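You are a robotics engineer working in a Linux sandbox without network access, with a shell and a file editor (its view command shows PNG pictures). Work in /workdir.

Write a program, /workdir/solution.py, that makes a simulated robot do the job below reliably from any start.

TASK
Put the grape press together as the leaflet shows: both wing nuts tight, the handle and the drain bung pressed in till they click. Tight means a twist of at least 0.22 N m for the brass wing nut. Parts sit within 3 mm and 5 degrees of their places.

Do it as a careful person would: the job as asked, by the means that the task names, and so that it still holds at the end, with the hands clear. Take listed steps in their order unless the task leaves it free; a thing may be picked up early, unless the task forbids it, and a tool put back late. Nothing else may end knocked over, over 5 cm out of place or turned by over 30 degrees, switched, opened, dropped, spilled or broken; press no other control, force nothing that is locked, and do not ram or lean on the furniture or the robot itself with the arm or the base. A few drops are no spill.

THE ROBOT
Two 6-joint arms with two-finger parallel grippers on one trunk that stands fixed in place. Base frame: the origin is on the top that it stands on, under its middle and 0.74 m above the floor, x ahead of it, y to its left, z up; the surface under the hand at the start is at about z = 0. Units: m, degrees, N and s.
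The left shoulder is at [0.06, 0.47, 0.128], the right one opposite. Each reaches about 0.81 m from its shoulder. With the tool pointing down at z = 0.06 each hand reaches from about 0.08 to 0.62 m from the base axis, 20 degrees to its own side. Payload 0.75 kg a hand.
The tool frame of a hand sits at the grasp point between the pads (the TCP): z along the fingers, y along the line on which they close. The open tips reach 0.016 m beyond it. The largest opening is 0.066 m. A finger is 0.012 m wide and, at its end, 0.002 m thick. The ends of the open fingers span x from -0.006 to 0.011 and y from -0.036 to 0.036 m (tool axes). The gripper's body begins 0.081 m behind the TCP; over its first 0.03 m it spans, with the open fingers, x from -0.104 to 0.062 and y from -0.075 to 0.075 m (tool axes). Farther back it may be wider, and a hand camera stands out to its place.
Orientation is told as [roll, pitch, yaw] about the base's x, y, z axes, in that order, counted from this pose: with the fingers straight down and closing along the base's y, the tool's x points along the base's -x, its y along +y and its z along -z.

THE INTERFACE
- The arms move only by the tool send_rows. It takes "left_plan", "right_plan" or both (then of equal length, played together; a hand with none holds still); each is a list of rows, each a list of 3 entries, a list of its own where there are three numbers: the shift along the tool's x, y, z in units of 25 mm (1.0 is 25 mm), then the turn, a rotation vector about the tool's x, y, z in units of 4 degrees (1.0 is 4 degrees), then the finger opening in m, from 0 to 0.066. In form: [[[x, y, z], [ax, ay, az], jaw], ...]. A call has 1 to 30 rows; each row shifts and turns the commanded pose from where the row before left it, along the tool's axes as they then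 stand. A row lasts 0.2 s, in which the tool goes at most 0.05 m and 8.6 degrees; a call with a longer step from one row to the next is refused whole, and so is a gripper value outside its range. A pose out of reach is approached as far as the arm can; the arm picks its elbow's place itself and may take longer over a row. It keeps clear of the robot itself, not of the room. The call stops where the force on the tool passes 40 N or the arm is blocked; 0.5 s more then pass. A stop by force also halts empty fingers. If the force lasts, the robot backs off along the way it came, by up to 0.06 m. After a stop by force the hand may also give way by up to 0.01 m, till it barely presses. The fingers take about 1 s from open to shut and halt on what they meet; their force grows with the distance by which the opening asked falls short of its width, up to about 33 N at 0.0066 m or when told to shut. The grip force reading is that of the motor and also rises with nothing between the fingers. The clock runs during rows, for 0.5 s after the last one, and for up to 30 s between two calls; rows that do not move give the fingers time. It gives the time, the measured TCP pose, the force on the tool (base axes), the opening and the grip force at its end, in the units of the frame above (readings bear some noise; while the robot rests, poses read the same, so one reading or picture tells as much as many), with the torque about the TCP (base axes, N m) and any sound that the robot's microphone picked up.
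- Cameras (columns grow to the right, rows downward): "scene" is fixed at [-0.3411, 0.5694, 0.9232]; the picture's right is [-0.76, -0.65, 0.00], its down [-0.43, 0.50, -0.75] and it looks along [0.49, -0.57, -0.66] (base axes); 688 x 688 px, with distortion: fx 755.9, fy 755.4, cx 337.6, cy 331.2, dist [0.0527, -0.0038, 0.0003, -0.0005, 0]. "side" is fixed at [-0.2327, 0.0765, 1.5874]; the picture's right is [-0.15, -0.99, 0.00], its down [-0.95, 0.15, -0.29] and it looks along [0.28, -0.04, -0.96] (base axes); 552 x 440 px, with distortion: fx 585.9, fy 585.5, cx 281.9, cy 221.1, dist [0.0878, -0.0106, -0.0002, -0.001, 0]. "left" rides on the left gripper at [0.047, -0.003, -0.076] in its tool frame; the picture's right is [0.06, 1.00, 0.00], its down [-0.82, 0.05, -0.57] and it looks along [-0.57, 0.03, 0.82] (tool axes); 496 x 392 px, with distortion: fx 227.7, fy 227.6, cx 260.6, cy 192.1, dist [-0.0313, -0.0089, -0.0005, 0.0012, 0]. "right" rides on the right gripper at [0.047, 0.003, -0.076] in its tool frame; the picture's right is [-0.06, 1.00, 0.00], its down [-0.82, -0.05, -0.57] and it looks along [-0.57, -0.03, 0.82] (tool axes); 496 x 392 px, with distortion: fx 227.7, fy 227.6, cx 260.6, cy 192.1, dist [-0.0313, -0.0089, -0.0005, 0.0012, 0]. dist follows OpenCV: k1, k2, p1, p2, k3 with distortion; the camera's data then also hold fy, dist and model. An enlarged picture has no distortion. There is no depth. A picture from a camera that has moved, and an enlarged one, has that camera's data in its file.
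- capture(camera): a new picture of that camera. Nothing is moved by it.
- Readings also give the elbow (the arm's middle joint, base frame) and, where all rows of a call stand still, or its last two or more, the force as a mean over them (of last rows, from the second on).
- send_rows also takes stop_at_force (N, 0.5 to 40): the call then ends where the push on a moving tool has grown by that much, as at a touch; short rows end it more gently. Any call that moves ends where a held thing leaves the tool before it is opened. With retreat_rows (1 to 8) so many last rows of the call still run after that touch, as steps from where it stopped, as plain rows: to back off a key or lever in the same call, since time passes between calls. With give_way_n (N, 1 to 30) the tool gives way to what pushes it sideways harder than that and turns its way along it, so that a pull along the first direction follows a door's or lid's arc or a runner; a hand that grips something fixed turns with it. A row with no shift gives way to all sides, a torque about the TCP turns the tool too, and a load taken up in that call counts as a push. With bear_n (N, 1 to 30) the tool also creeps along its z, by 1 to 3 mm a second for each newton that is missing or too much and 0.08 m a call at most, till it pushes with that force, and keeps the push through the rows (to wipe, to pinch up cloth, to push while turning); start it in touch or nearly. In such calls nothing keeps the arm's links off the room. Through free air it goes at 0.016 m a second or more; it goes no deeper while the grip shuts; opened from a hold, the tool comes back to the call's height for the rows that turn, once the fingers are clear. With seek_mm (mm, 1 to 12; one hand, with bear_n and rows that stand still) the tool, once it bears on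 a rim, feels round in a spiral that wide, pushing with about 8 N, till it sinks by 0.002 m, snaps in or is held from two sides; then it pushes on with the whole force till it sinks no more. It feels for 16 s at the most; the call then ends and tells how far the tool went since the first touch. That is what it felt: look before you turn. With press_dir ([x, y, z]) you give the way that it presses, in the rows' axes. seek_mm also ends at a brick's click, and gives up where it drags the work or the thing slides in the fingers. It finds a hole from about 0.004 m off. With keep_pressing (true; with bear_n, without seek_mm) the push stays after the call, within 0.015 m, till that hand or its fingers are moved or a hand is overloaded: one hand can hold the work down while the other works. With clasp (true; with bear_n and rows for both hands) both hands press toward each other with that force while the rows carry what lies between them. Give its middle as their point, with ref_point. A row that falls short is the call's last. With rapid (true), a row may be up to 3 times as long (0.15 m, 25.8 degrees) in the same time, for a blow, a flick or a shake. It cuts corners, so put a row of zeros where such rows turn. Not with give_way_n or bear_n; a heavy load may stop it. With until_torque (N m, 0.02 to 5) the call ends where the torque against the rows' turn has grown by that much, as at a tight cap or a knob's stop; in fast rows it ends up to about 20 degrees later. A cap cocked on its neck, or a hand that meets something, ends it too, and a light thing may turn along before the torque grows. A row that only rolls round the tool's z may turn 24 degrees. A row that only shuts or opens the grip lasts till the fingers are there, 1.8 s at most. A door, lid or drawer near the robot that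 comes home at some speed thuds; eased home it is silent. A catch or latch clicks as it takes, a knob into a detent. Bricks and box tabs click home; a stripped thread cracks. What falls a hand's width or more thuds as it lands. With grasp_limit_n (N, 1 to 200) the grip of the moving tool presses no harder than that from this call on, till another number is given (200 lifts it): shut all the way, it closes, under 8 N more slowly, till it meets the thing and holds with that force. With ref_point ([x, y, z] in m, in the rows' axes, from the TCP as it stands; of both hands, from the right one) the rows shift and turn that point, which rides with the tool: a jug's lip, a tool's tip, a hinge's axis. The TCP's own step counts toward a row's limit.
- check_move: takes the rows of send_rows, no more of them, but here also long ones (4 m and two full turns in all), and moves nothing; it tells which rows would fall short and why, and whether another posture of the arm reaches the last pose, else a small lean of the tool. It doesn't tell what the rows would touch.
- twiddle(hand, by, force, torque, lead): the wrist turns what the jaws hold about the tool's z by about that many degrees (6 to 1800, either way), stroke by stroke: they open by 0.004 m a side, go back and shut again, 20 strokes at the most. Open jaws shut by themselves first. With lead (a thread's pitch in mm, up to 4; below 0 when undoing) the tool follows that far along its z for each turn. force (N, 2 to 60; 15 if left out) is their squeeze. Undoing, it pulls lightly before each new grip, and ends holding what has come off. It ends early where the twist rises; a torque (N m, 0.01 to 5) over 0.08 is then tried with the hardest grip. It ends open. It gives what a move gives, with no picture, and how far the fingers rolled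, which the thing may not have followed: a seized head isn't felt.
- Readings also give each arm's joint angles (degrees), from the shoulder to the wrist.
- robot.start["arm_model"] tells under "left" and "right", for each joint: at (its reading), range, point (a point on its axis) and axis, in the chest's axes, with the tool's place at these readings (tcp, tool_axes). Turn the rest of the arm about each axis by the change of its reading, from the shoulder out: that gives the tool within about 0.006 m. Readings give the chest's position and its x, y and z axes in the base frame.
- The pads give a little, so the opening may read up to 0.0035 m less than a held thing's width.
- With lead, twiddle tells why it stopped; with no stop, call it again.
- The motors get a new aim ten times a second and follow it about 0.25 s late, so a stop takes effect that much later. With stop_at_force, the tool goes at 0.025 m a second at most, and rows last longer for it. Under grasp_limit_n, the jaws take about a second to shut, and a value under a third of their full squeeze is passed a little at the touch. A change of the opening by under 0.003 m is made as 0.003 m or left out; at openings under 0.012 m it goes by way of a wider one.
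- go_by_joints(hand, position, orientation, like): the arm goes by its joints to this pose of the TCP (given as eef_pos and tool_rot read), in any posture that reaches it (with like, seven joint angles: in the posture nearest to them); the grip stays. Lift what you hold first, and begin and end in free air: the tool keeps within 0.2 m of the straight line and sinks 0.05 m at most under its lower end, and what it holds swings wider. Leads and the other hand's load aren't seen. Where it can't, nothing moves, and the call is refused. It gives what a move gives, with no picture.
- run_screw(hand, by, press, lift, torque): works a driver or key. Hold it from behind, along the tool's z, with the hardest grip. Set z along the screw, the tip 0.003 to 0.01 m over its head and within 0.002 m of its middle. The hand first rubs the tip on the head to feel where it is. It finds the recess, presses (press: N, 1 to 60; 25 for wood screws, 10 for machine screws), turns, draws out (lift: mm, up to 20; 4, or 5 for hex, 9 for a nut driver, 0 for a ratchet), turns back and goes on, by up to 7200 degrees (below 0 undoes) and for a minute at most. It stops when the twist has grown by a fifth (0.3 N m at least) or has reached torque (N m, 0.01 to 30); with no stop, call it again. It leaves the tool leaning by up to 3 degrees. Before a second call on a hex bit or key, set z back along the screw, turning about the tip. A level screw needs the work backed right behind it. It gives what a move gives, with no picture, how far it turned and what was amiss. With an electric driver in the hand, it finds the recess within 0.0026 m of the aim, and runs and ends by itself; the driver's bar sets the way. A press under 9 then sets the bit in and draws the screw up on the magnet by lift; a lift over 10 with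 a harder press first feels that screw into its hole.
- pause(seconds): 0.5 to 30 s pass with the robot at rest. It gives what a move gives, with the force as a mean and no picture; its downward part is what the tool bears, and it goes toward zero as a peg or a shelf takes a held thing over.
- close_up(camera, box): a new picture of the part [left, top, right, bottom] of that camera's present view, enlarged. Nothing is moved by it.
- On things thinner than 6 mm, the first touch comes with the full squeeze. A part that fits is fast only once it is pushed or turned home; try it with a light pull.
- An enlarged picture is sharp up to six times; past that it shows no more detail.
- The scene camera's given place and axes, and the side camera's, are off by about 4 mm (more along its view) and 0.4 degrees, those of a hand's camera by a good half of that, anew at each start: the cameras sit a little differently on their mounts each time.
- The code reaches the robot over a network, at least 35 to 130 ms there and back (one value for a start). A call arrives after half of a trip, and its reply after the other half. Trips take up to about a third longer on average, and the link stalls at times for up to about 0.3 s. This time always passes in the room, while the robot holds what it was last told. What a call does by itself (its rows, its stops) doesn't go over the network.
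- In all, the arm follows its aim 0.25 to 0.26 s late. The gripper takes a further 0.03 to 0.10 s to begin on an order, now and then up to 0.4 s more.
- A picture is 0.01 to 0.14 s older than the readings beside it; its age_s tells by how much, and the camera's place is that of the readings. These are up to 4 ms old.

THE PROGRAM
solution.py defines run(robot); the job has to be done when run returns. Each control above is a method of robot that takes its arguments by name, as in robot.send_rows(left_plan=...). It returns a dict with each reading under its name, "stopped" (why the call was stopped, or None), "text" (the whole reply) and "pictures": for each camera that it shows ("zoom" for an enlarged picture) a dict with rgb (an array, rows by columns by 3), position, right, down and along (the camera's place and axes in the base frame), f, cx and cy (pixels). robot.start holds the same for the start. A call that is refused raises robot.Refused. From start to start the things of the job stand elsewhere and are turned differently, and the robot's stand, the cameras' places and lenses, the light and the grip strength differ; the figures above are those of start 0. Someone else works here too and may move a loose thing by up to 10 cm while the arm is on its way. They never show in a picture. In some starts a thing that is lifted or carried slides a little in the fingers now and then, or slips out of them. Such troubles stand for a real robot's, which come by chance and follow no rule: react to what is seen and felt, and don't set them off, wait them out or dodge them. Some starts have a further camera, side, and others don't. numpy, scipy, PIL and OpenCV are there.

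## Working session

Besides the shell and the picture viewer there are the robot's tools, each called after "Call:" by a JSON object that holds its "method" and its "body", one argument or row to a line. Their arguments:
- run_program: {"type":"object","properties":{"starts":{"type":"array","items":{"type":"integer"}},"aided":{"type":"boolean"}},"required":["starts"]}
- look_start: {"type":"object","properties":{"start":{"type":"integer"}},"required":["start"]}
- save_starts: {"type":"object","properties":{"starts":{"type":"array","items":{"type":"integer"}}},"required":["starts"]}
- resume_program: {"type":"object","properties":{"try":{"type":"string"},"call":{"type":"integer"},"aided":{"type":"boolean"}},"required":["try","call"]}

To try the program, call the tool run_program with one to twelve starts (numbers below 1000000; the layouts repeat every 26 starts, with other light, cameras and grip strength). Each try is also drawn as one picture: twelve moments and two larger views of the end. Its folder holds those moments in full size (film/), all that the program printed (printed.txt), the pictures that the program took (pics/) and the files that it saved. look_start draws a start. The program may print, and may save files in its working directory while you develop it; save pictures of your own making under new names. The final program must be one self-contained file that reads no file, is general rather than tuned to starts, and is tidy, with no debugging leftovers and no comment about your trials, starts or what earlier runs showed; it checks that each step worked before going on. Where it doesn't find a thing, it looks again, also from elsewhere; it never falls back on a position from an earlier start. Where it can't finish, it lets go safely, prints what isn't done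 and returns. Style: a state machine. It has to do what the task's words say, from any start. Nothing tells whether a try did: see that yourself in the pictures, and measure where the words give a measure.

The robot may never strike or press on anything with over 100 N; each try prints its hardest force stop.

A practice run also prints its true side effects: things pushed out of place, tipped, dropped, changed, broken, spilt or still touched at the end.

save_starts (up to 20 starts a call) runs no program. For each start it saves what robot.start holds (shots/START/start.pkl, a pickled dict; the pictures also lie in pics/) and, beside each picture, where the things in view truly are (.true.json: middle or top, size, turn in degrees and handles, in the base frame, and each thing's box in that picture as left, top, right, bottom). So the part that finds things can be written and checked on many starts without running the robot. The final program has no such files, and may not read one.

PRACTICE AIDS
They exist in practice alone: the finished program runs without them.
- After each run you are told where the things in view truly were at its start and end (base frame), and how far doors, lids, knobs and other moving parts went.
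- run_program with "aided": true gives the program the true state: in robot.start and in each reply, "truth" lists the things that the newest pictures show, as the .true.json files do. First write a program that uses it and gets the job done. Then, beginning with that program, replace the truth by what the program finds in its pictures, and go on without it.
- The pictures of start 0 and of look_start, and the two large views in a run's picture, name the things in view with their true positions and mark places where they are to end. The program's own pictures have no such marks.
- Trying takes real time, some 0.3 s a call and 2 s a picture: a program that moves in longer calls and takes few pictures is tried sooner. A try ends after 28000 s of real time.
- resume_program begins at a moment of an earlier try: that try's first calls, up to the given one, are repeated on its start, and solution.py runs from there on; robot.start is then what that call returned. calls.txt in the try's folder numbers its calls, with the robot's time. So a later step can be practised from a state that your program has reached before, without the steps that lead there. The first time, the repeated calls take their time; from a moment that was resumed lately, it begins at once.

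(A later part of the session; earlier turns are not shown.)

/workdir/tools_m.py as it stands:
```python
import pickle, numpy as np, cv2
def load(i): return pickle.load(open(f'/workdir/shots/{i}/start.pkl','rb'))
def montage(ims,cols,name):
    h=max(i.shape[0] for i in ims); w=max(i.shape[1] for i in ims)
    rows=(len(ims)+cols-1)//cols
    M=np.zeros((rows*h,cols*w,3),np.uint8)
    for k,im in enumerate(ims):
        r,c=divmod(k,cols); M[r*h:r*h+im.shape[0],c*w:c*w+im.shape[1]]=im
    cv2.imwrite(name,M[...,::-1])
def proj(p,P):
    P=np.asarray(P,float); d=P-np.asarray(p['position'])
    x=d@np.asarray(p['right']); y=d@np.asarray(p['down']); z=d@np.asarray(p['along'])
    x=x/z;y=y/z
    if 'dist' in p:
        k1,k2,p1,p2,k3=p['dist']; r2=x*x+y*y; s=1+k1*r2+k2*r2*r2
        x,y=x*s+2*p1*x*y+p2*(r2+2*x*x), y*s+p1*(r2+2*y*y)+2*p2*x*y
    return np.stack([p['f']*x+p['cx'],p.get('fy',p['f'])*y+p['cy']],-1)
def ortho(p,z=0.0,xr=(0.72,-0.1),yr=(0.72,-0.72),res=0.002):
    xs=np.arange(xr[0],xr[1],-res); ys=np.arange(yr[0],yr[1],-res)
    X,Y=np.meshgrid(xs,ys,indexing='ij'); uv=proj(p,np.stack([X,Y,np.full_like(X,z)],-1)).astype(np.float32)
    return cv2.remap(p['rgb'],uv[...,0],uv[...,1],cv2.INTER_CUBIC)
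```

```bash
cd /workdir && cat src/g_find.py src/h_cell.py; cat hooks.py x_all.py x_set.py
```

```text
# ---------------------------------------------------------------- finding things on the bench

CELL = 0.004
BENCH = np.array([(-0.075, -0.76), (0.66, 0.76)])


def seen_from_above(mesh, rest):
    """A mesh at rest as small masks, one for each material and height: +1 on it, -0.7 around it."""
    tri = place(rest, mesh.corners)[mesh.faces]
    reach = math.ceil(np.hypot(tri[..., 0], tri[..., 1]).max() / CELL) + 4
    x, y = (np.mgrid[-reach:reach + 1, -reach:reach + 1] + 0.01) * CELL
    top, material = np.full(x.shape, -1.0), np.zeros(x.shape, int)
    for corners, made_of in zip(tri, mesh.material):
        a, b, c = corners
        area = (b[0] - a[0]) * (c[1] - a[1]) - (b[1] - a[1]) * (c[0] - a[0])
        if area > 1e-9:
            w = [((u[0] - x) * (v[1] - y) - (u[1] - y) * (v[0] - x)) / area for u, v in ((b, c), (c, a), (a, b))]
            z = w[0] * a[2] + w[1] * b[2] + w[2] * c[2]
            hit = (np.minimum.reduce(w) >= 0) & (z > top)
            top[hit], material[hit] = z[hit], made_of
    away, nearest = distance_transform_edt(top < 0, return_indices=True)
    storey = max(0.012, top.max() / 8)
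    level, material = np.round(top / storey)[tuple(nearest)], material[tuple(nearest)]
    inside, around = (away == 0) & (material != STEEL), (away > 1.5) & (away < 3.2)
    weight = inside / inside.sum() - 0.7 * around / around.sum()
    groups = {(m, h) for m, h in zip(material[inside].tolist(), level[inside].tolist())}
    return [(m, h * storey, np.float32(weight * ((material == m) & (level == h)))) for m, h in sorted(groups)]


class Survey:
    """Colour maps of a part of the bench, put together from several views, and the things that they show."""

    def __init__(self, views, area=BENCH):
        low, high = np.maximum(area[0], BENCH[0]), np.minimum(area[1], BENCH[1])
        self.grid = np.stack(np.meshgrid(*map(np.arange, low, high, (CELL, CELL)), indexing="ij"), -1)
        self.views = views
        self.masks = [np.ones(view.picture.size[::-1], np.float32) for view in views]

    def explain(self, mesh, T):
        """Leaves the pixels of a known thing out of the maps."""
        for view, mask in zip(self.views, self.masks):
            tri = triangles_in_view([(mesh, view.to_camera @ T)])
            tri = tri[(tri[..., 2] > 0.02).all(1)]
            shape = np.zeros(mask.shape, np.uint8)
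            for corners in np.round(view.picture.pixels(tri)).astype(np.int32):
                cv2.fillConvexPoly(shape, corners, 1)
            reach = 1 + 2 * math.ceil(min(2 * MM * view.scale(T[:3, 3]), 12))
            mask[cv2.dilate(shape, np.ones((reach, reach))) > 0] = 0

    def layer(self, material, z):
        points = np.concatenate([self.grid, np.full(self.grid.shape[:2] + (1,), z)], 2)
        total, count = 0.0, 0.02
        for view, mask in zip(self.views, self.masks):
            uv, weight = view.sight(points)
            fresh = cv2.remap(mask, uv, None, cv2.INTER_NEAREST)
            total = total + weight * fresh * cv2.remap(view.picture.likeness(material), uv, None, cv2.INTER_LINEAR)
            count = count + weight * (0.1 + 0.9 * fresh)
        return np.float32(total / count)

    def places(self, kind, rest, count):
        """The best few (score, pose) pairs for a kind of thing in one of its resting poses."""
        period = 2 * math.pi / max(1, kind.turns if rest[2, 2] > 0.9 else 1)
        steps = 1 if rest[2, 2] > 0.9 and not kind.turns else math.ceil(period * max(kind.radius, 0.02) / 0.012)
        yaws = np.arange(-24, 25, 4) * DEG if kind is LEAFLET else np.arange(steps) * period / steps
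        masks, scores = [(self.layer(material, z), mask) for material, z, mask in seen_from_above(kind.mesh, rest)], []
        size = len(masks[0][1])
        for yaw in yaws:
            M = cv2.getRotationMatrix2D(((size - 1) / 2,) * 2, yaw / DEG, 1)
            scores.append(sum(cv2.filter2D(layer, -1, cv2.warpAffine(mask, M, (size, size)),
                                           borderType=cv2.BORDER_REPLICATE) for layer, mask in masks))
        best, which, found = np.max(scores, 0), np.argmax(scores, 0), []
        for _ in range(count):
            cell = np.unravel_index(np.argmax(best), best.shape)
            found.append((float(best[cell]), flat_pose(*self.grid[cell], yaws[which[cell]]) @ rest))
            best[np.linalg.norm(self.grid - self.grid[cell], axis=2) < max(0.025, 0.6 * kind.radius)] = -1
        return found

    def check(self, kind, T, looks=3):
        """Fits the edges of a thing in the views that show it best; gives the share found and the pose."""
        points = place(T, kind.balls[None, ::3, :3])
        weights = [view.sight(points)[1].mean() for view in self.views]
        views = [self.views[k] for k in np.argsort(weights)[::-1][:looks] if weights[k] > 0]
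        doubt = max(4, 40 * kind.radius)
        cov = about(spread((doubt, doubt, 0.5), (0.3, 0.3, max(2, 0.3 / kind.radius))), T[:3, 3] - place(T, kind.centre))
        starts = [T] if T[2, 2] > 0.9 else [T, spun(T, place(T, kind.centre), math.pi)]
        results = [(0.0, T)]
        for start in starts if views else ():
            fits = [find_pose(kind.mesh, start, cov, [view], 1, 400) for view in views]
            shares = np.array([fit.share * min(1.0, fit.count / 25) for fit in fits])
            nudge = shares ** 3 @ [offset(start, fit.T) for fit in fits] / max((shares ** 3).sum(), 1e-9)
            results.append((float(shares.mean()), nudged(start, nudge)))
        return max(results, key=lambda result: result[0])

    def find(self, kind, tries=5):
        """The likeliest places of a thing, best first, each as a score from 0 to 1 and a pose."""
        seeds = sorted((seed for rest in kind.rests for seed in self.places(kind, rest, tries)), key=lambda seed: -seed[0])
        found = [(0.0, None)]
        for score, T in seeds[:tries]:
            if score > max(0.15, 0.7 * seeds[0][0]):
                share, T = self.check(kind, T)
                found.append((math.sqrt(score * max(share, 0.1)), T))
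        return sorted(found, key=lambda pair: -pair[0])


# ---------------------------------------------------------------- calibration

class Calibration:
    """Joint offsets and camera mounts of both arms and the base's pose, from sightings of the base."""

    ARM_SPREAD = np.r_[np.array([1.0, 0.7, 0.7, 2.5, 1.5, 2.5]) * DEG, [2 * MM] * 3, [0.25 * DEG] * 3]

    def __init__(self, arms, base):
        self.arms, self.first, self.base = arms, base, base
        self.stiffness = np.diag(np.r_[self.ARM_SPREAD, self.ARM_SPREAD, 8 * MM, 8 * MM, 0.5 * MM, 1.5 * DEG] ** -2.0)
        self.x, self.cov = np.zeros(28), np.linalg.inv(self.stiffness)
        self.sightings = []

    def slopes(self, arm, reading):
        """How the base's apparent misplacement changes with the unknowns."""
        q, J = reading + arm.offsets, np.zeros((6, 28))
        axes, first = arm.forward(q)[:3, :3], 12 * self.arms.index(arm)
        J[:, first:first + 6] = arm.jacobian(q, self.base[:3, 3])
        J[:3, first + 6:first + 9] = J[3:, first + 9:first + 12] = axes
        J[:3, first + 9:first + 12] = np.cross(axes.T, self.base[:3, 3] - arm.camera(reading)[:3, 3]).T
        J[[0, 1, 2, 5], [24, 25, 26, 27]] = -1
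        return J

    def doubt(self, arm, reading):
        J = self.slopes(arm, reading)
        return J @ self.cov @ J.T

    def add_fingers(self, arm, pictures):
        """Places a camera on its hand by the fingertips that it sees."""
        views = [View(picture, arm.nominal_mount) for picture in pictures]
        cov = about(spread(2, 0.25), -arm.nominal_mount[:3, 3])
        fit = fit_pose(finger_edges(), np.eye(4), cov, views, widths=(6, 4, 3, 2, 1.5, 1, 0.7, 0.6))
        if fit.share > 0.45:
            self.sightings.append((arm, None, inverse(arm.nominal_mount) @ fit.T, np.linalg.inv(spread(0.35, 0.5))))
            self.solve()

    def add(self, arm, reading, fit):
        seen = inverse(arm.camera(reading)) @ fit.T
        self.sightings.append((arm, reading, seen, np.linalg.inv(fit.cov + spread((0.15, 0.15, 0.4), 0.1))))
        self.solve()

    def misfit(self, arm, reading, seen):
        if reading is not None:
            return self.slopes(arm, reading), offset(self.base, arm.camera(reading) @ seen)
        J, first = np.zeros((6, 28)), 12 * self.arms.index(arm) + 6
        J[:, first:first + 6] = np.eye(6)
        J[:3, first + 3:first + 6] = np.cross(np.eye(3), -arm.mount[:3, 3]).T
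        return J, offset(np.eye(4), arm.mount @ seen)

    def solve(self):
        for round_ in range(5):
            H, g = self.stiffness.copy(), self.stiffness @ self.x
            for arm, reading, seen, weight in self.sightings:
                J, miss = self.misfit(arm, reading, seen)
                weight = weight / (1 + (miss @ weight @ miss / 12 if round_ > 1 else 0))
                H, g = H + J.T @ weight @ J, g + J.T @ weight @ miss
            self.cov = np.linalg.inv(H)
            self.x = self.x - self.cov @ g
            for arm, values in zip(self.arms, self.x[:24].reshape(2, 12)):
                arm.offsets, arm.mount_error = values[:6], values[6:]
            self.base = nudged(self.first, np.r_[self.x[24:27], 0, 0, self.x[27]])


def viewpoints(arm, target, distances, slants=(0, 20, 40), aside=-13 * DEG):
    """Postures from which the hand camera has the target between the open fingers."""
    toward, found = rot_y(aside), []
    for slant in slants:
        for bearing in np.arange(0, 360, 45) if slant else (0,):
            for spin in np.arange(0, 360, 30):
                R = rot_z(bearing * DEG) @ rot_y(slant * DEG) @ rot_z(spin * DEG) @ FINGERS_DOWN
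                for distance in distances:
                    T = pose(target - R[:, 2] * distance, R @ toward.T) @ pose(-arm.mount[:3, 3])
                    found += [q for q in arm.postures(T) if q[4] > 20 * DEG and abs(q[3]) < 80 * DEG and q[2] > 50 * DEG]
    return found


def travel_time(arm, a, b):
    d = offset(arm.forward(a), arm.forward(b))
    return max(norm(d[:3]) / 0.16, np.abs(a - b).max() / (37 * DEG))

# ---------------------------------------------------------------- the work cell

STAND = [tube(54, 0, 90), tube(36, 0, 700)] + [tube(r, 0, z, at=(60, y)) for y in (470, -470)
                                                for r, z in ((106, 22), (78, 90), (62, 180))]
GUARDED = [tube(r, 0, z, at=(60, y)) for y in (470, -470) for r, z in ((113, 90), (40, 200))] + [tube(60, 0, 700)]
UNSEEN = [box(2000, 2000, 0, 195), box(400, 2000, 0, 265, at=(690, 0))]
SURVEY_SPOTS = np.array([(x, side * y) for side in (1, -1) for x, y in
                         ((0.2, 0.64), (0.43, 0.56), (0.22, 0.36), (0.44, 0.3), (0.1, 0.16), (0.36, 0.06))])


class Cell:
    """Both arms, their cameras, and what they have seen of the bench."""

    def __init__(self, robot):
        self.robot = robot
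        self.arms = [Arm(robot, hand) for hand in HANDS]
        self.fixed_cameras = [name for name in robot.start["pictures"] if name not in HANDS]
        self.calibration, self.pictures, self.things, self.lost = None, [], [], []

    def home(self, arm):
        return np.array([-8 * arm.side, -22, 88, 0, 105, -8 * arm.side]) * DEG

    def view(self, picture, blockers=()):
        arm = picture.arm
        if arm is None:
            return View(picture, picture.camera, blockers)
        tool = arm.forward(picture.reading + arm.offsets)
        return View(picture, tool @ arm.mount, arm.fingers(tool, picture.width) + list(blockers))

    def fixed_photo(self, name):
        return Picture(self.robot.capture(camera=name)["pictures"][name])

    def go_high(self, arm, q):
        path = free_path(arm, arm.q, q, OPEN_HAND, self.solids() + UNSEEN)
        if path is not None:
            arm.follow(path)
        return path is not None

    def high_viewpoints(self, arm, target, distances, **options):
        found = viewpoints(arm, target, distances, **options)
        clear = path_gaps(arm, found, OPEN_HAND, self.solids() + UNSEEN, 0.04)
        return [q for q, gap in zip(found, clear) if gap > 0.03]

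    def rise(self):
        for arm in self.arms:
            for top in (0.29, 0.26, 0.23):
                path = arm.straight(arm.q, raised(arm.tool, max(0.005, top - arm.tool[2, 3])))
                if path is not None:
                    arm.follow(path, learn=False)
                    break
            arm.read_mount()

    def hover(self, arm, target):
        """Takes the hand high above a point, so that its camera looks down on it; tells whether it got there."""
        def cost(q):
            ray = unit(target - arm.camera(q - arm.offsets)[:3, 3])
            return travel_time(arm, arm.q, q) + 6 * (1 + ray[2])
        return any(self.go_high(arm, q) for q in sorted(self.high_viewpoints(arm, target, (0.36, 0.42), aside=-22 * DEG), key=cost))

    def survey(self, targets):
        """Pictures of places on the bench, each by the nearer arm, and those of the fixed cameras."""
        for arm in self.arms:
            for x, y in targets:
                if (y >= 0) == (arm.side > 0) and self.hover(arm, np.array([x, y, 0])):
                    self.pictures.append(arm.photo())
            self.go_high(arm, self.home(arm))
        self.pictures += [self.fixed_photo(name) for name in self.fixed_cameras]

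    def find_base(self):
        views = [self.view(picture) for picture in self.pictures]
        fits = []
        for group in [views] + [[view] for view in views]:
            for score, T in Survey(group).places(BASE, np.eye(4), 1):
                if score > 0.35:
                    fits += [(find_pose(BASE.mesh, T, spread((10, 10, 6), (2, 2, 5)), [view]), view) for view in group[:1]]
        fit, view = max(fits, key=lambda pair: pair[0].share * min(1, pair[0].count / 250)
                        + 0.2 * (pair[1].picture.arm is None))
        self.calibration = Calibration(self.arms, flat_pose(*fit.T[:2, 3], yaw_of(fit.T)))
        for arm in self.arms:
            self.calibration.add_fingers(arm, [picture for picture in self.pictures if picture.arm is arm])
        return fit

    def sight_base(self, picture, blockers=(), least=0.42):
        """Fits the base in a hand camera's picture and, if it shows well, improves the calibration."""
        calibration = self.calibration
        doubt = calibration.doubt(picture.arm, picture.reading)
        wide = np.trace(doubt[:3, :3]) > (5 * MM) ** 2
        fit = find_pose(BASE.mesh, calibration.base, doubt + spread(1.5, 0.5), [self.view(picture, blockers)],
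                        tries=4 if wide else 1, samples=5000 if wide else 300)
        good = fit.share > least and fit.count > 150
        if good:
            calibration.add(picture.arm, picture.reading, fit)
        return fit if good else None

    def calibrate(self, arm, wanted=7):
        calibration, seen = self.calibration, 0
        options = self.high_viewpoints(arm, calibration.base[:3, 3] + UP * 0.03, (0.3, 0.34))
        noise = np.linalg.inv(spread((0.3, 0.3, 0.8), 0.25))

        def worth(q):
            gain = np.linalg.slogdet(np.eye(6) + noise @ calibration.doubt(arm, q - arm.offsets))[1]
            time = travel_time(arm, arm.q, q)
            return (gain if seen else 0) - 0.35 * time - 0.05 * time ** 2
        while options and seen < wanted:
            q = options.pop(int(np.argmax([worth(q) for q in options])))
            if arm.allows(q) and self.go_high(arm, q):
                self.pictures.append(arm.photo())
                seen += self.sight_base(self.pictures[-1]) is not None
        return seen

    def find_things(self):
        survey = Survey([self.view(picture) for picture in self.pictures])
        self.base = Thing(BASE, self.calibration.base)
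        self.things = [self.base]
        survey.explain(BASE.mesh, self.base.T)
        for kind in (LEAFLET, FULL_RACK, FULL_RACK, BEAM, FOLLOWER, HOOP, TOP, CRADLE, HANDLE, BLOCK, NUT, NUT, BUNG):
            score, T = survey.find(kind)[0]
            LOG('find', kind.name, score)  #D
            if score > (0.2 if kind.grips else 0.3):
                survey.explain(kind.mesh, T)
                self.things.append(Thing(RACK if kind is FULL_RACK else kind, T))
                if kind is FULL_RACK:
                    self.things += [Thing(STAVE, T @ pose(np.r_[at, RACK_FLOOR_Z] * MM)) for at in POCKETS]
            elif kind.grips:
                self.lost.append((Thing(kind, np.eye(4)), None))
        self.pictures = []

    def all(self, kind):
        return [thing for thing in self.things if thing.kind is kind]

    def loose(self, kind):
        return [thing for thing in self.all(kind) if thing.seat is None]

    def solids(self, *without):
        return STAND + [solid for thing in self.things if thing not in without for solid in thing.solids()]

    def blockers(self, *without):
        return [(thing.kind.mesh, thing.T) for thing in self.things if thing not in without]

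# ---- dev hooks
import pickle,time,sys,types,io,os,traceback,glob
np.set_printoptions(precision=2,suppress=True,linewidth=220)
class DEV: f=None; calls=0; t=0; n=0; pics=True; first=0
def f6(v): return '[%s|%s]'%(' '.join('%.1f'%x for x in v[:3]*1e3),' '.join('%.1f'%x for x in v[3:]/DEG))
def LOG(*a):
    if DEV.f: print('%d %.0f'%(DEV.calls,DEV.t),*[('%.2f'%x if isinstance(x,float) else x) for x in a],file=DEV.f,flush=True)
def raw(p): return dict(rgb=p.rgb,f=p.f[0],fy=p.f[1],cx=p.centre[0],cy=p.centre[1],camera=p.camera,hand=p.arm.hand if p.arm else None,reading=p.reading,width=p.width,white=p.white,**({} if p.dist is None else dict(dist=p.dist)))
def SHOW(tag,view,*placed):
    if not (DEV.f and DEV.pics): return
    pic=view.picture; im=(255*(pic.rgb/255.)**.7).astype(np.uint8).copy()
    for (m,T),col in zip(placed,[(0,255,255),(0,255,0),(255,0,255)]*9):
        o=view.outline(m,T,spacing=4.)
        for u in np.round(view.pixels(T,o.points)).astype(int): cv2.circle(im,(int(u[0]),int(u[1])),0,col,-1)
    os.makedirs('v',exist_ok=True); name='v/%04d_%s'%(DEV.calls,tag.replace(' ','_'))
    cv2.imwrite(name+'.jpg',im[...,::-1],[cv2.IMWRITE_JPEG_QUALITY,92])
    np.savez(name+'.npz',cam=inverse(view.to_camera),Ts=[T for m,T in placed],f=pic.f,c=pic.centre,dist=[] if pic.dist is None else pic.dist,white=pic.white,width=pic.width or 0,
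             tool=pic.arm.forward(pic.reading+pic.arm.offsets) if pic.arm else np.eye(4),jpg=cv2.imencode('.jpg',pic.rgb,[cv2.IMWRITE_JPEG_QUALITY,97,cv2.IMWRITE_JPEG_SAMPLING_FACTOR,cv2.IMWRITE_JPEG_SAMPLING_FACTOR_444])[1])
class Proxy:
    def __init__(self,r): self.r=r; self.start=r.start; self.Refused=r.Refused
    def __getattr__(self,n):
        f=getattr(self.r,n)
        def g(**k):
            DEV.calls+=1; out=f(**k); DEV.t=out.get('t',DEV.t)
            txt=out.get('text','')
            snd=[l for l in txt.split('\n') if 'sound' in l.lower() or 'microphone' in l.lower() or 'heard' in l.lower()]
            if out.get('stopped') or snd or n in('twiddle',): LOG('!!',n,str(out.get('stopped')).replace('the force on the tool passed its limit at','F').replace('(the readings are from after the stop)','').replace('the commanded pose is now the measured one','cmd=meas')[:230],snd,[out[h+'_joint angles'][3] for h in HANDS], txt[:400].replace('\n',' / ') if n=='twiddle' else '')
            odd=[l for l in txt.split('\n') if l and not l.startswith(('t:','left_','right_','chest','heard','stopped','stops so far')) and 'joints allow' not in l]
            if odd and n not in('capture','close_up'): LOG('??',n,[l[:260] for l in odd])
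            return out
        return g
def _kinds(): return {n:v for n,v in globals().items() if isinstance(v,Kind)}
def SAVE(obj,tag):
    if not DEV.f: return
    K={id(v):('k',n) for n,v in _kinds().items()}
    for n,v in _kinds().items():
        K[id(v.mesh)]=('m',n)
        for i,g in enumerate(v.grips): K[id(g)]=('g',n,i)
    for i,v in enumerate(SEATS): K[id(v)]=('s',i)
    class P(pickle.Pickler):
        def persistent_id(s,o):
            if isinstance(o,Proxy): return ('r',0)
            if isinstance(o,type) and globals().get(o.__name__) is o and o.__module__==Kind.__module__: return ('c',o.__name__)
            return K.get(id(o))
    os.makedirs('s',exist_ok=True)
    f=os.path.abspath('s/%04d_%s.pkl'%(DEV.calls,tag.replace(' ','_')))
    P(open(f,'wb')).dump(obj); r=max((a.reply for a in obj.arms),key=lambda r:r['t'])
    open('states.txt','a').write('%s %.2f %.4f\n'%(os.path.basename(f),r['t'],r['left_eef_pos'][0]+r['right_eef_pos'][1]))
def RESTORE(path,robot):
    class U(pickle.Unpickler):
        def persistent_load(s,p): return robot if p[0]=='r' else SEATS[p[1]] if p[0]=='s' else globals()[p[1]].grips[p[2]] if p[0]=='g' else globals()[p[1]].mesh if p[0]=='m' else globals()[p[1]]
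    DEV.calls=int(os.path.basename(path)[:4])
    return U(open(path,'rb')).load()
def begin(robot):
    DEV.f=open('log.txt','w'); cv2.setNumThreads(1); return Proxy(robot)
def RESUME(robot):
    """the saved state whose time is nearest to robot.start's"""
    t=robot.start['t']; best=None
    for d0,l in [(os.path.dirname(p),l) for p in sorted(glob.glob('/workdir/runs/*/states.txt')) for l in open(p)]:
        f,tt,w=l.split(); f=d0+'/s/'+f
        d=abs(float(tt)-t)+100*abs(float(w)-robot.start['left_eef_pos'][0]-robot.start['right_eef_pos'][1])
        if os.path.exists(f) and (best is None or d<=best[0]): best=(d,f)
    LOG('resume',best); c=RESTORE(best[1],robot)
    for a in c.arms: a.robot=robot
    return c
def SNAP(c,tag):
    if not DEV.f: return
    os.makedirs('v',exist_ok=True); a=c.arm
    ims=[a.photo().rgb]+[c.fixed_photo(n).rgb for n in c.fixed_cameras[:1]]
    for k,im in enumerate(ims): cv2.imwrite('v/%04d_snap_%s%d.jpg'%(DEV.calls,tag,k),(255*(im/255.)**.7).astype(np.uint8)[...,::-1])
    LOG('snap',tag,a.hand,a.tool[:3,3],'w',a.width*1e3)
def KEEP(c,thing,near):
    if not DEV.f: return
    r=[(a.reply,a.lens) for a in c.arms]; pics=c.pictures; c.pictures=[]; c.kept=[raw(p) for p in pics]
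    for a in c.arms: a.reply={k:v for k,v in a.reply.items() if k!='pictures'}
    SAVE(c,'search'); c.pictures=pics; c.kept=None
def drive(robot,seats=None,limit=4000):
    robot=begin(robot); c=Job(robot); t0=time.process_time()
    if seats: SEATS[:]=seats
    try:
        while c.state!='done' and DEV.t<limit:
            if c.state=='stop' and c.open_seats() and c.calibration:
                LOG('SKIP',c.seat.name); print('SKIP',c.seat.name); SAVE(c,'skip')
                if c.held: c.step()
                c.lost=[]; c.finished.append(c.open_seats()[0]); c.setbacks=0; c.state='choose'
            c.step()
    except Exception: LOG(traceback.format_exc()); print('CRASH',traceback.format_exc()[-150:])
    LOG('END',len(c.finished),'cpu',time.process_time()-t0); print('END',len(c.finished),'t %.0f'%DEV.t)

def run(robot): drive(robot)

def run(robot): drive(robot,[BEAM_SEAT,NUT_SEATS[0],BUNG_SEAT],1100)
```

```bash
cd /workdir && ls runs | tail -14; ls runs/049_start105 runs/049_start105/film; cat sb lg mv2.py; cat dev.py
```

```text
048_start90
048_start91
049_start105
049_start106
049_start107
049_start109
049_start111
049_start112
049_start114
049_start115
049_start118
049_start120
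049_start123
049_start125
runs/049_start105:
calls.txt
film
film.png
log.txt
pics
printed.txt
s
solution.py
states.txt
v

runs/049_start105/film:
00_0s.png
01_51s.png
02_116s.png
03_166s.png
04_280s.png
05_435s.png
06_667s.png
07_874s.png
08_1025s.png
09_1199s.png
10_1481s.png
11_1725s.png
#!/bin/bash
# sb RUN n_before [max] [width]: context of setbacks
grep -v '^  ' /workdir/runs/$1/log.txt | sed -e 's/ sd \[[^]]*\]//' -e 's/np.float64//g' | grep -B${2:-4} -m${3:-3} SETBACK | cut -c1-${4:-170}
#!/bin/bash
grep -v '^  ' /workdir/runs/$1/log.txt | sed -e 's/ sd \[[^]]*\]//' | cut -c1-${2:-110}
import sys,glob,cv2,numpy as np
from tools_m import montage
# mv2.py cols size run:prefix ...
cols=int(sys.argv[1]); size=int(sys.argv[2]); fs=[]
for p in sys.argv[3:]:
    run,p=p.split(':'); run=run.replace('.','_start'); fs+=sorted(glob.glob(f'/workdir/runs/{run}/v/{p}*.jpg'))
ims=[]
for f in fs:
    im=cv2.imread(f)[...,::-1]; k=size/im.shape[1]; im=cv2.resize(im,None,fx=k,fy=k,interpolation=cv2.INTER_AREA if k<1 else cv2.INTER_CUBIC).copy()
    cv2.putText(im,f.split('/')[-3][:3]+'.'+f.split('/')[-3][9:]+' '+f.split('/')[-1][:-4],(3,12),0,.42,(255,0,0),1); ims.append(im)
montage(ims,cols,'/workdir/tmp/a.png'); print(len(ims))
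from core import *
from tools_m import montage, load
import pickle
np.set_printoptions(precision=2,suppress=True,linewidth=200)
def overlay(pic,placed,scale=1,blockers=(),gamma=0.75,spacing=3.,crop=None):
    """placed: (mesh, T in camera)"""
    im=(255*(pic.rgb/255.)**gamma).astype(np.uint8)
    if scale!=1: im=cv2.resize(im,None,fx=scale,fy=scale,interpolation=cv2.INTER_CUBIC)
    tri=triangles_in_view(list(placed)+list(blockers)); al=[]
    for m,T in placed:
        o=Outline(pic,m,T,tri,spacing=spacing/scale,limit=4000)
        uv=(pic.pixels(place(T,o.points))+.5)*scale-.5; al.append(uv)
        for u in np.round(uv).astype(int): cv2.circle(im,(int(u[0]),int(u[1])),0,(0,255,255),-1)
    if crop is not None:
        al=np.vstack(al)
        if len(al):
            lo=np.maximum(al.min(0)-crop,0).astype(int); hi=(al.max(0)+crop).astype(int); im=im[lo[1]:hi[1],lo[0]:hi[0]]
    return im
def fitsize(im,s): 
    k=s/max(im.shape[:2]); return cv2.resize(im,None,fx=k,fy=k,interpolation=cv2.INTER_AREA if k<1 else cv2.INTER_CUBIC)
def fit_dims(maker,d,free,views,sig=(12,8,5,3,2,1.5,1,1),verbose=True,dsig=5.):
    """views: list of [picture, T_world_obj(list), prior sigma(6)]; pose nudge per view"""
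    d=dict(d); d0=dict(d); X=[np.zeros(6) for v in views]; nf=len(free)
    for sg in sig:
        m=maker(d); dm=[(maker({**d,k:d[k]+0.05}).corners-m.corners)/0.05 for k in free]
        rows=[]
        for i,(pic,T,pr) in enumerate(views):
            Ci=inverse(pic.camera); Tc=Ci@nudged(T,X[i]); o=Outline(pic,m,Tc,triangles_in_view([(m,Tc)]),limit=1500)
            if len(o)==0: continue
            uv=pic.pixels(place(Tc,o.points)); c,w=edge_candidates(pic,o,uv,int(max(3,2.5*sg)))
            J=np.zeros((len(o),nf+6*len(views)))
            for k in range(nf):
                e=m.edges[o.edge]; dp=dm[k][e[:,0]]*(1-o.share[:,None])+dm[k][e[:,1]]*o.share[:,None]
                J[:,k]=((pic.pixels(place(Tc,o.points+dp*0.01))-uv)*o.normal).sum(1)/0.01
            for k in range(6):
                v=X[i].copy(); v[k]+=1e-5
                J[:,nf+6*i+k]=((pic.pixels(place(Ci@nudged(T,v),o.points))-uv)*o.normal).sum(1)/1e-5
            rows.append((J,c,w))
        J,c,w=(np.concatenate(a) for a in zip(*rows))
        P=np.r_[np.full(nf,1/dsig**2),np.concatenate([1/np.array(v[2])**2 for v in views])]; x0=np.r_[[d[k]-d0[k] for k in free],np.concatenate(X)]
        dx=np.zeros(len(P))
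        for it in range(8):
            r=c-(J@dx)[:,None]; p=w*np.exp(-.5*(r/sg)**2); p/=p.sum(1,keepdims=True)+0.15; W=p.sum(1); t=(p*c).sum(1)
            H=J.T@(J*W[:,None])/(4*sg**2)+np.diag(P); dx=np.linalg.solve(H,J.T@t/(4*sg**2)-P*x0)
        for k,n in enumerate(free): d[n]+=dx[k]
        for i in range(len(views)): X[i]+=dx[nf+6*i:nf+6*i+6]
    sd=np.sqrt(np.diag(np.linalg.inv(H)))
    if verbose: print(', '.join(f'{n}={d[n]:.1f}({sd[k]:.1f})' for k,n in enumerate(free)),' inl %.2f'%W.mean())
    return d,[nudged(v[1],x) for v,x in zip(views,X)]
class Fake:
    def __init__(self,start): self.start=start
def survey_cell(s):
    import glob
    d=pickle.load(open(glob.glob(f'/workdir/runs/012_start{s}/survey.pkl')[0],'rb'))
    c=Cell(Fake(d['start']))
    for a,m,v in zip(c.arms,d['mounts'],d['x'][:24].reshape(2,12)): a.nominal_mount=m; a.offsets=v[:6]; a.mount_error=v[6:]
    c.calibration=Calibration(c.arms,d['base'])
    c.pictures=[unraw(r,c) for r in d['pics']]
    return c
def unraw(r,c):
    p=Picture(r,r['camera'])
    if r['hand']: p.arm=c.arms[HANDS.index(r['hand'])]; p.reading=r['reading']; p.width=r['width']
    return p
def bright(rgb,g=.7): return (255*(rgb/255.)**g).astype(np.uint8)
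def found_cell(s):
    import os
    f=f'/workdir/tmp/things_{s}.pkl'
    if not os.path.exists(f):
        c=survey_cell(s); c.find_things()
        pickle.dump((c.robot.start,[(a.nominal_mount,a.offsets,a.mount_error) for a in c.arms],[([n for n,v in globals().items() if v is t.kind and n.isupper()][0],t.T) for t in c.things]),open(f,'wb'))
    st,A,th=pickle.load(open(f,'rb')); c=Job(Fake(st))
    for a,v in zip(c.arms,A): a.nominal_mount,a.offsets,a.mount_error=v
    c.things=[Thing(globals()[n],T) for n,T in th]; c.base=c.things[0]; c.calibration=Calibration(c.arms,c.base.T)
    return c
LAY=[2,3,5,6,7,9,12,14,16,19,22,23]
def shot(f):
    z=np.load(f); d=dict(rgb=cv2.imdecode(z['jpg'],1),f=z['f'][0],fy=z['f'][1],cx=z['c'][0],cy=z['c'][1])
    if len(z['dist']): d['dist']=z['dist']
    p=Picture(d,z['cam'],z['white']); p.width=float(z['width']); p.tool=z['tool']; return p,z['Ts']
def shots(pat):
    import glob; return [shot(f) for f in sorted(glob.glob('/workdir/runs/'+pat+'.npz'))]
def run_cell(run):
    """the state saved after look in a run, with the survey pictures rebuilt from pics/"""
    import glob,json,core
    from PIL import Image
    f=sorted(glob.glob(f'/workdir/runs/{run}/s/*_found.pkl'))[0]; n=int(os.path.basename(f)[:4])
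    robot=Fake(None); robot.Refused=KeyError
    c=RESTORE(f,robot); pics=[]
    for p in sorted(glob.glob(f'/workdir/runs/{run}/pics/*.png')):
        k,cam=os.path.basename(p)[:-4].split('_')[:2]
        if not 11<int(k)<=n or cam=='zoom': continue
        d=json.load(open(p[:-4]+'.json')); d['rgb']=np.array(Image.open(p).convert('RGB'))
        a=next((a for a in c.arms if a.hand==cam),None)
        pic=Picture(d,white=a.white if a else None)
        if a:
            T=pic.camera@inverse(a.nominal_mount); o=a.offsets; a.offsets=o*0
            pic.arm,pic.width=a,0.066; pic.reading=max(a.postures(T) or [a.solve(T,a.reading)],key=lambda q:q[4]); a.offsets=o
        pics.append(pic)
    return c,pics
_found_cell=found_cell
def found_cell(s):
    import glob
    f=sorted(glob.glob('/workdir/runs/*_start*/s/*_found.pkl'))
    f=[x for x in f if int(x.split('_start')[1].split('/')[0])%26==s]
    if not f: return _found_cell(s)
    robot=Fake(None); robot.Refused=KeyError
    c=RESTORE(f[-1],robot); j=Job.__new__(Job); j.__dict__.update(c.__dict__); return j
def state(run,pat):
    import glob
    robot=Fake(None); robot.Refused=KeyError
    c=RESTORE(sorted(glob.glob(f'/workdir/runs/{run.replace(".","_start")}/s/{pat}*.pkl'))[0],robot); j=Job.__new__(Job); j.__dict__.update(c.__dict__); return j
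```

View /workdir/runs/049_start105/film.png

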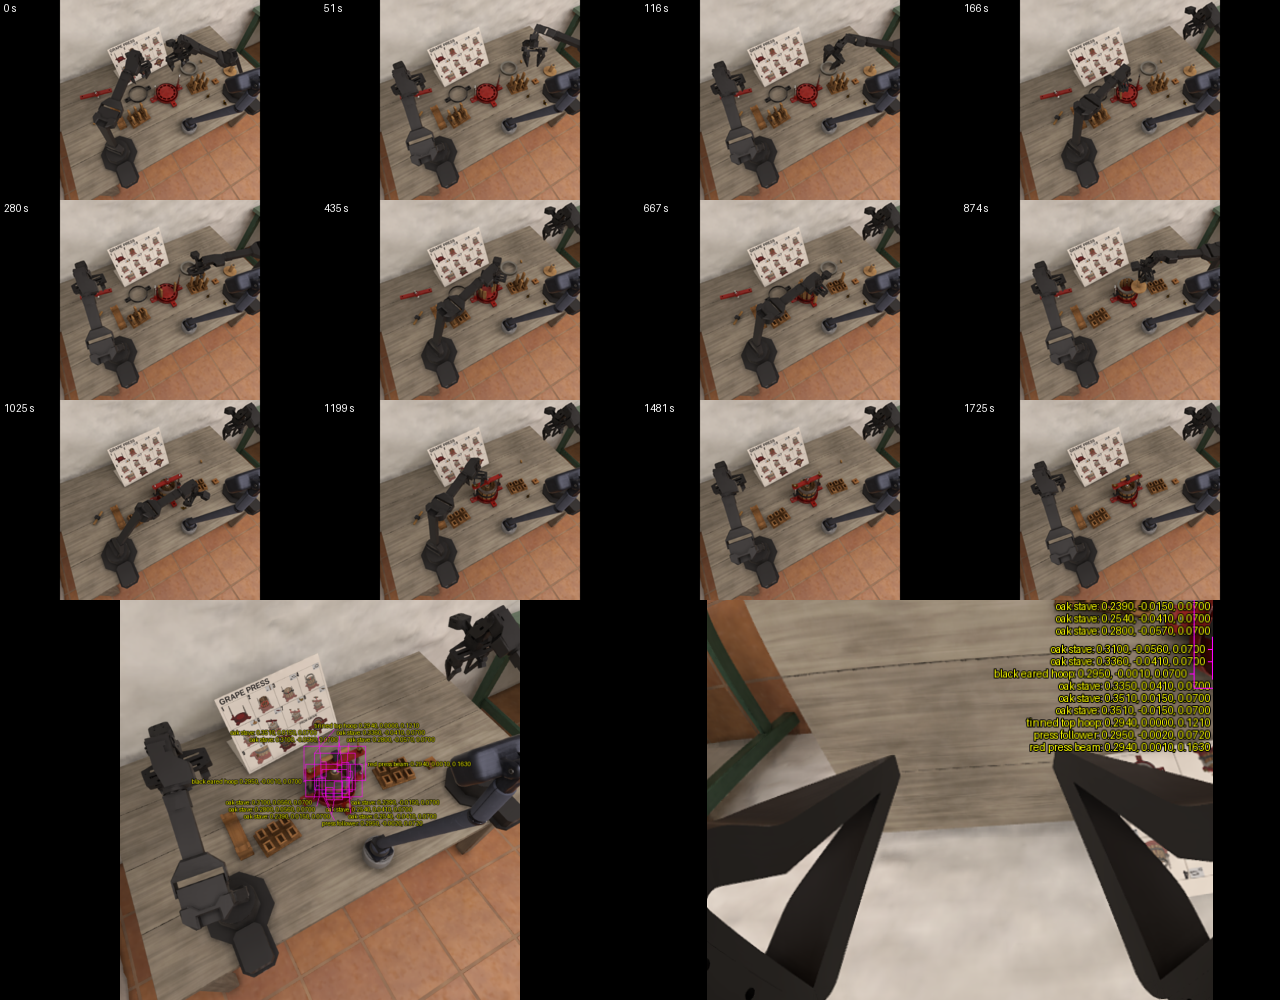

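```bash
cd /workdir && cat > tmp/endv.py <<'E'
import sys,glob,cv2,numpy as np
from tools_m import montage
# endv.py RUN [starts]: end view crop + last nut, handle and bung fits
run=sys.argv[1]; ims=[]
ds=[f'/workdir/runs/{run}_start{s}' for s in sys.argv[2:]] or sorted(glob.glob(f'/workdir/runs/{run}_start*'))
for d in ds:
    f=sorted(glob.glob(d+'/film/*.png'))
    if not f: continue
    im=cv2.imread(f[-1])[...,::-1].astype(int)
    red=(im[...,0]>1.9*im[...,1]+12)&(im[...,0]>1.9*im[...,2]+12)&(abs(im[...,1]-im[...,2])<14)
    b=cv2.blur(red.astype(np.float32),(61,61)); y,x=np.unravel_index(b.argmax(),b.shape)
    x=np.clip(x,70,im.shape[1]-70); y=np.clip(y-12,70,im.shape[0]-70)
    c=cv2.resize((255*(im[y-70:y+70,x-70:x+70]/255.)**.7).astype(np.uint8),(300,300),interpolation=cv2.INTER_CUBIC)
    cv2.putText(c,d.split('start')[-1],(3,16),0,.55,(0,0,255),2); ims.append(c)
montage(ims,5,'/workdir/tmp/a.png'); print(len(ims))
E
./py tmp/endv.py 049; ./py -c "import cv2;print(cv2.imread('runs/049_start105/film/11_1725s.png').shape)" 2>/dev/null; cat py
```

```text
10
(400, 640, 3)
#!/bin/bash
cd /workdir; PYTHONPATH=/workdir:$PYTHONPATH exec python3 "$@"
```

View /workdir/tmp/a.png

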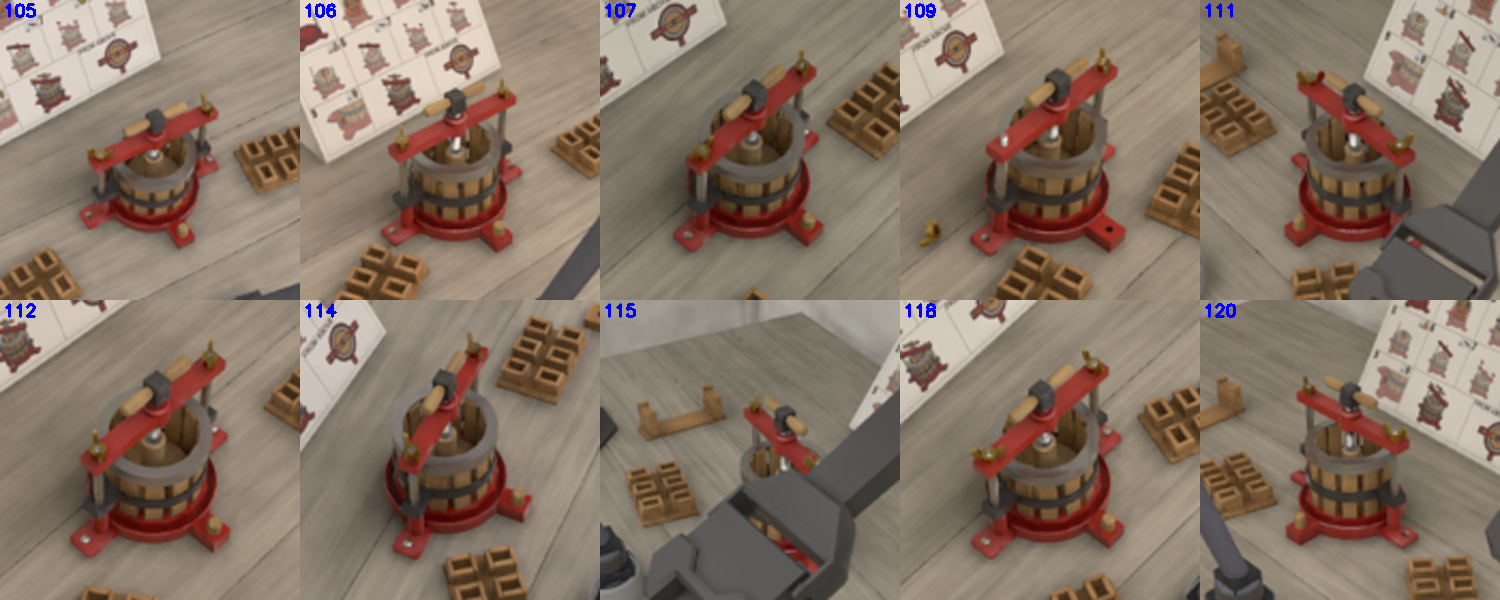

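```bash
cd /workdir && for s in 105 106 107 109 111 112 114 115 118 120; do echo "$s unsettled $(grep -c unsettled runs/049_start$s/log.txt) setbacks $(grep -c SETBACK runs/049_start$s/log.txt) $(tail -1 runs/049_start$s/log.txt)"; done; grep -h SETBACK runs/049_start*/log.txt | cut -d' ' -f4- | cut -c1-110 | sort | uniq -c | sort -rn | head -30; grep -h unsettled runs/049_start109/log.txt | cut -c1-260 | head -20
```

```text
105 unsettled 4 setbacks 1 850 1725 END 20 cpu 164.48
106 unsettled 5 setbacks 1 827 1710 END 20 cpu 165.08
107 unsettled 7 setbacks 1 829 1772 END 20 cpu 159.11
109 unsettled 10 setbacks 12 1172 2316 END 20 cpu 234.28
111 unsettled 2 setbacks 0 848 1771 END 20 cpu 157.59
112 unsettled 5 setbacks 0 937 2001 END 20 cpu 228.75
114 unsettled 12 setbacks 0 839 1794 END 20 cpu 185.70
115 unsettled 3 setbacks 0 842 1808 END 20 cpu 200.49
118 unsettled 4 setbacks 0 875 1807 END 20 cpu 159.40
120 unsettled 16 setbacks 0 918 1951 END 20 cpu 166.23
      3 search left wing nut the wing nut is not to be found []
      3 search bung the bung is not to be found []
      3 screw left wing nut the wing nut is not where it was ['refit']
      1 take left wing nut the wing nut lies another way ['grasp']
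      1 take handle the fingers missed the handle ['grasp']
      1 take handle out of reach ['grasp', 'move', 'go']
      1 take beam the hand does not get to the beam ['grasp']
      1 put_down bung stopped in row 18 (right hand): the held thing left the tool ['go', 'travel', 'follow']
      1 choose handle no way to take the handle []
404 837 unsettled [-0.0 0.0 3.7|-0.0 0.1 0.1] [-0.2 -0.8 0.1|0.0 -0.0 0.1] [0.7 1.6 3.3|0.3 -0.1 -0.1] [-0.05 -0.62  0.7   0.07 -0.41 -0.09] [ 0.21 -0.01 -0.09  0.21 -0.17  0.23]
433 906 unsettled [-0.4 0.3 0.9|0.2 0.1 -0.1] [1.9 0.7 0.1|-0.2 -0.1 -0.2] [-0.0 1.9 1.2|0.3 -0.1 -0.1] [2.3 -0.6 -0.2|-0.1 -0.0 -0.3] [ 0.09 -0.7   0.68 -0.07 -0.49  0.06] [ 0.09  0.    0.14 -0.12 -0.17  0.08]
453 944 unsettled [0.8 4.0 -0.2|-0.9 0.2 0.1] [-0.3 3.3 -0.0|-0.0 0.2 -0.1] [-0.26 -0.61  0.69  0.14 -0.29 -0.12] [ 0.22  0.   -0.08  0.01 -0.13  0.38]
467 970 unsettled [5.6 1.1 2.9|-0.2 0.3 -0.0] [4.1 0.8 1.0|0.1 0.2 0.1] [3.2 1.4 3.7|0.5 -0.1 0.1] [2.5 1.6 6.5|0.9 -0.4 0.1] [2.3 2.0 5.2|0.9 -0.4 0.1] [0.8 1.6 6.2|0.7 -0.2 -0.2] [-0.16 -0.58  0.7   0.13 -0.61 -0.22] [0.22 0.48 0.25 0.03 0.23 0.33]
494 1028 unsettled [2.2 3.8 1.4|0.1 -0.1 -0.1] [1.8 2.5 -1.2|-0.3 0.0 -0.1] [1.5 2.8 3.0|0.3 -0.1 -0.1] [ 0.03 -0.7   0.7  -0.08 -0.63  0.02] [ 0.13  0.18  0.04 -0.12 -0.17 -0.02]
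722 1451 unsettled [1.3 0.2 -0.7|-0.2 0.2 0.1] [0.1 1.0 -0.2|-0.1 0.1 -0.2] [2.5 -0.4 0.2|0.1 -0.1 -0.2] [-0.1  -0.7   0.7  -0.06 -0.56  0.05] [ 0.08  0.16  0.25 -0.09 -0.09 -0.19]
798 1612 unsettled [1.0 1.5 1.2|0.1 -0.1 -0.1] [0.9 0.1 0.0|0.2 -0.1 0.2] [1.4 3.2 3.6|0.7 -0.6 0.2] [-0.1  -0.66  0.7  -0.11 -0.49  0.11] [-0.07  0.03  0.02 -0.12 -0.08 -0.09]
828 1667 unsettled [-1.3 0.3 1.7|0.7 0.5 0.3] [-2.0 0.6 -5.0|0.3 0.7 -0.1] [ 0.02 -0.23 -0.11  0.13 -0.17 -0.04] [-0.06 -0.03 -0.05 -0.08 -0.04 -0.11]
848 1718 unsettled [-10.6 -1.9 8.7|-2.2 0.2 4.2] [-1.5 -0.9 -3.7|-0.2 0.3 -0.2] [ 0.07 -0.21  0.12 -0.1  -0.    0.08] [ 0.02  0.06  0.02 -0.11  0.1  -0.19]
852 1726 unsettled [0.5 1.0 2.8|0.3 -0.4 -0.1] [0.6 0.9 2.5|0.2 -0.2 0.1] [0.7 0.6 2.4|0.3 0.0 -0.3] [0.9 -0.0 2.6|0.2 -0.0 -0.1] [ 0.04  0.02  0.27 -0.11  0.09  0.09] [ 0.    0.29  0.09 -0.1  -0.05 -0.13]
```

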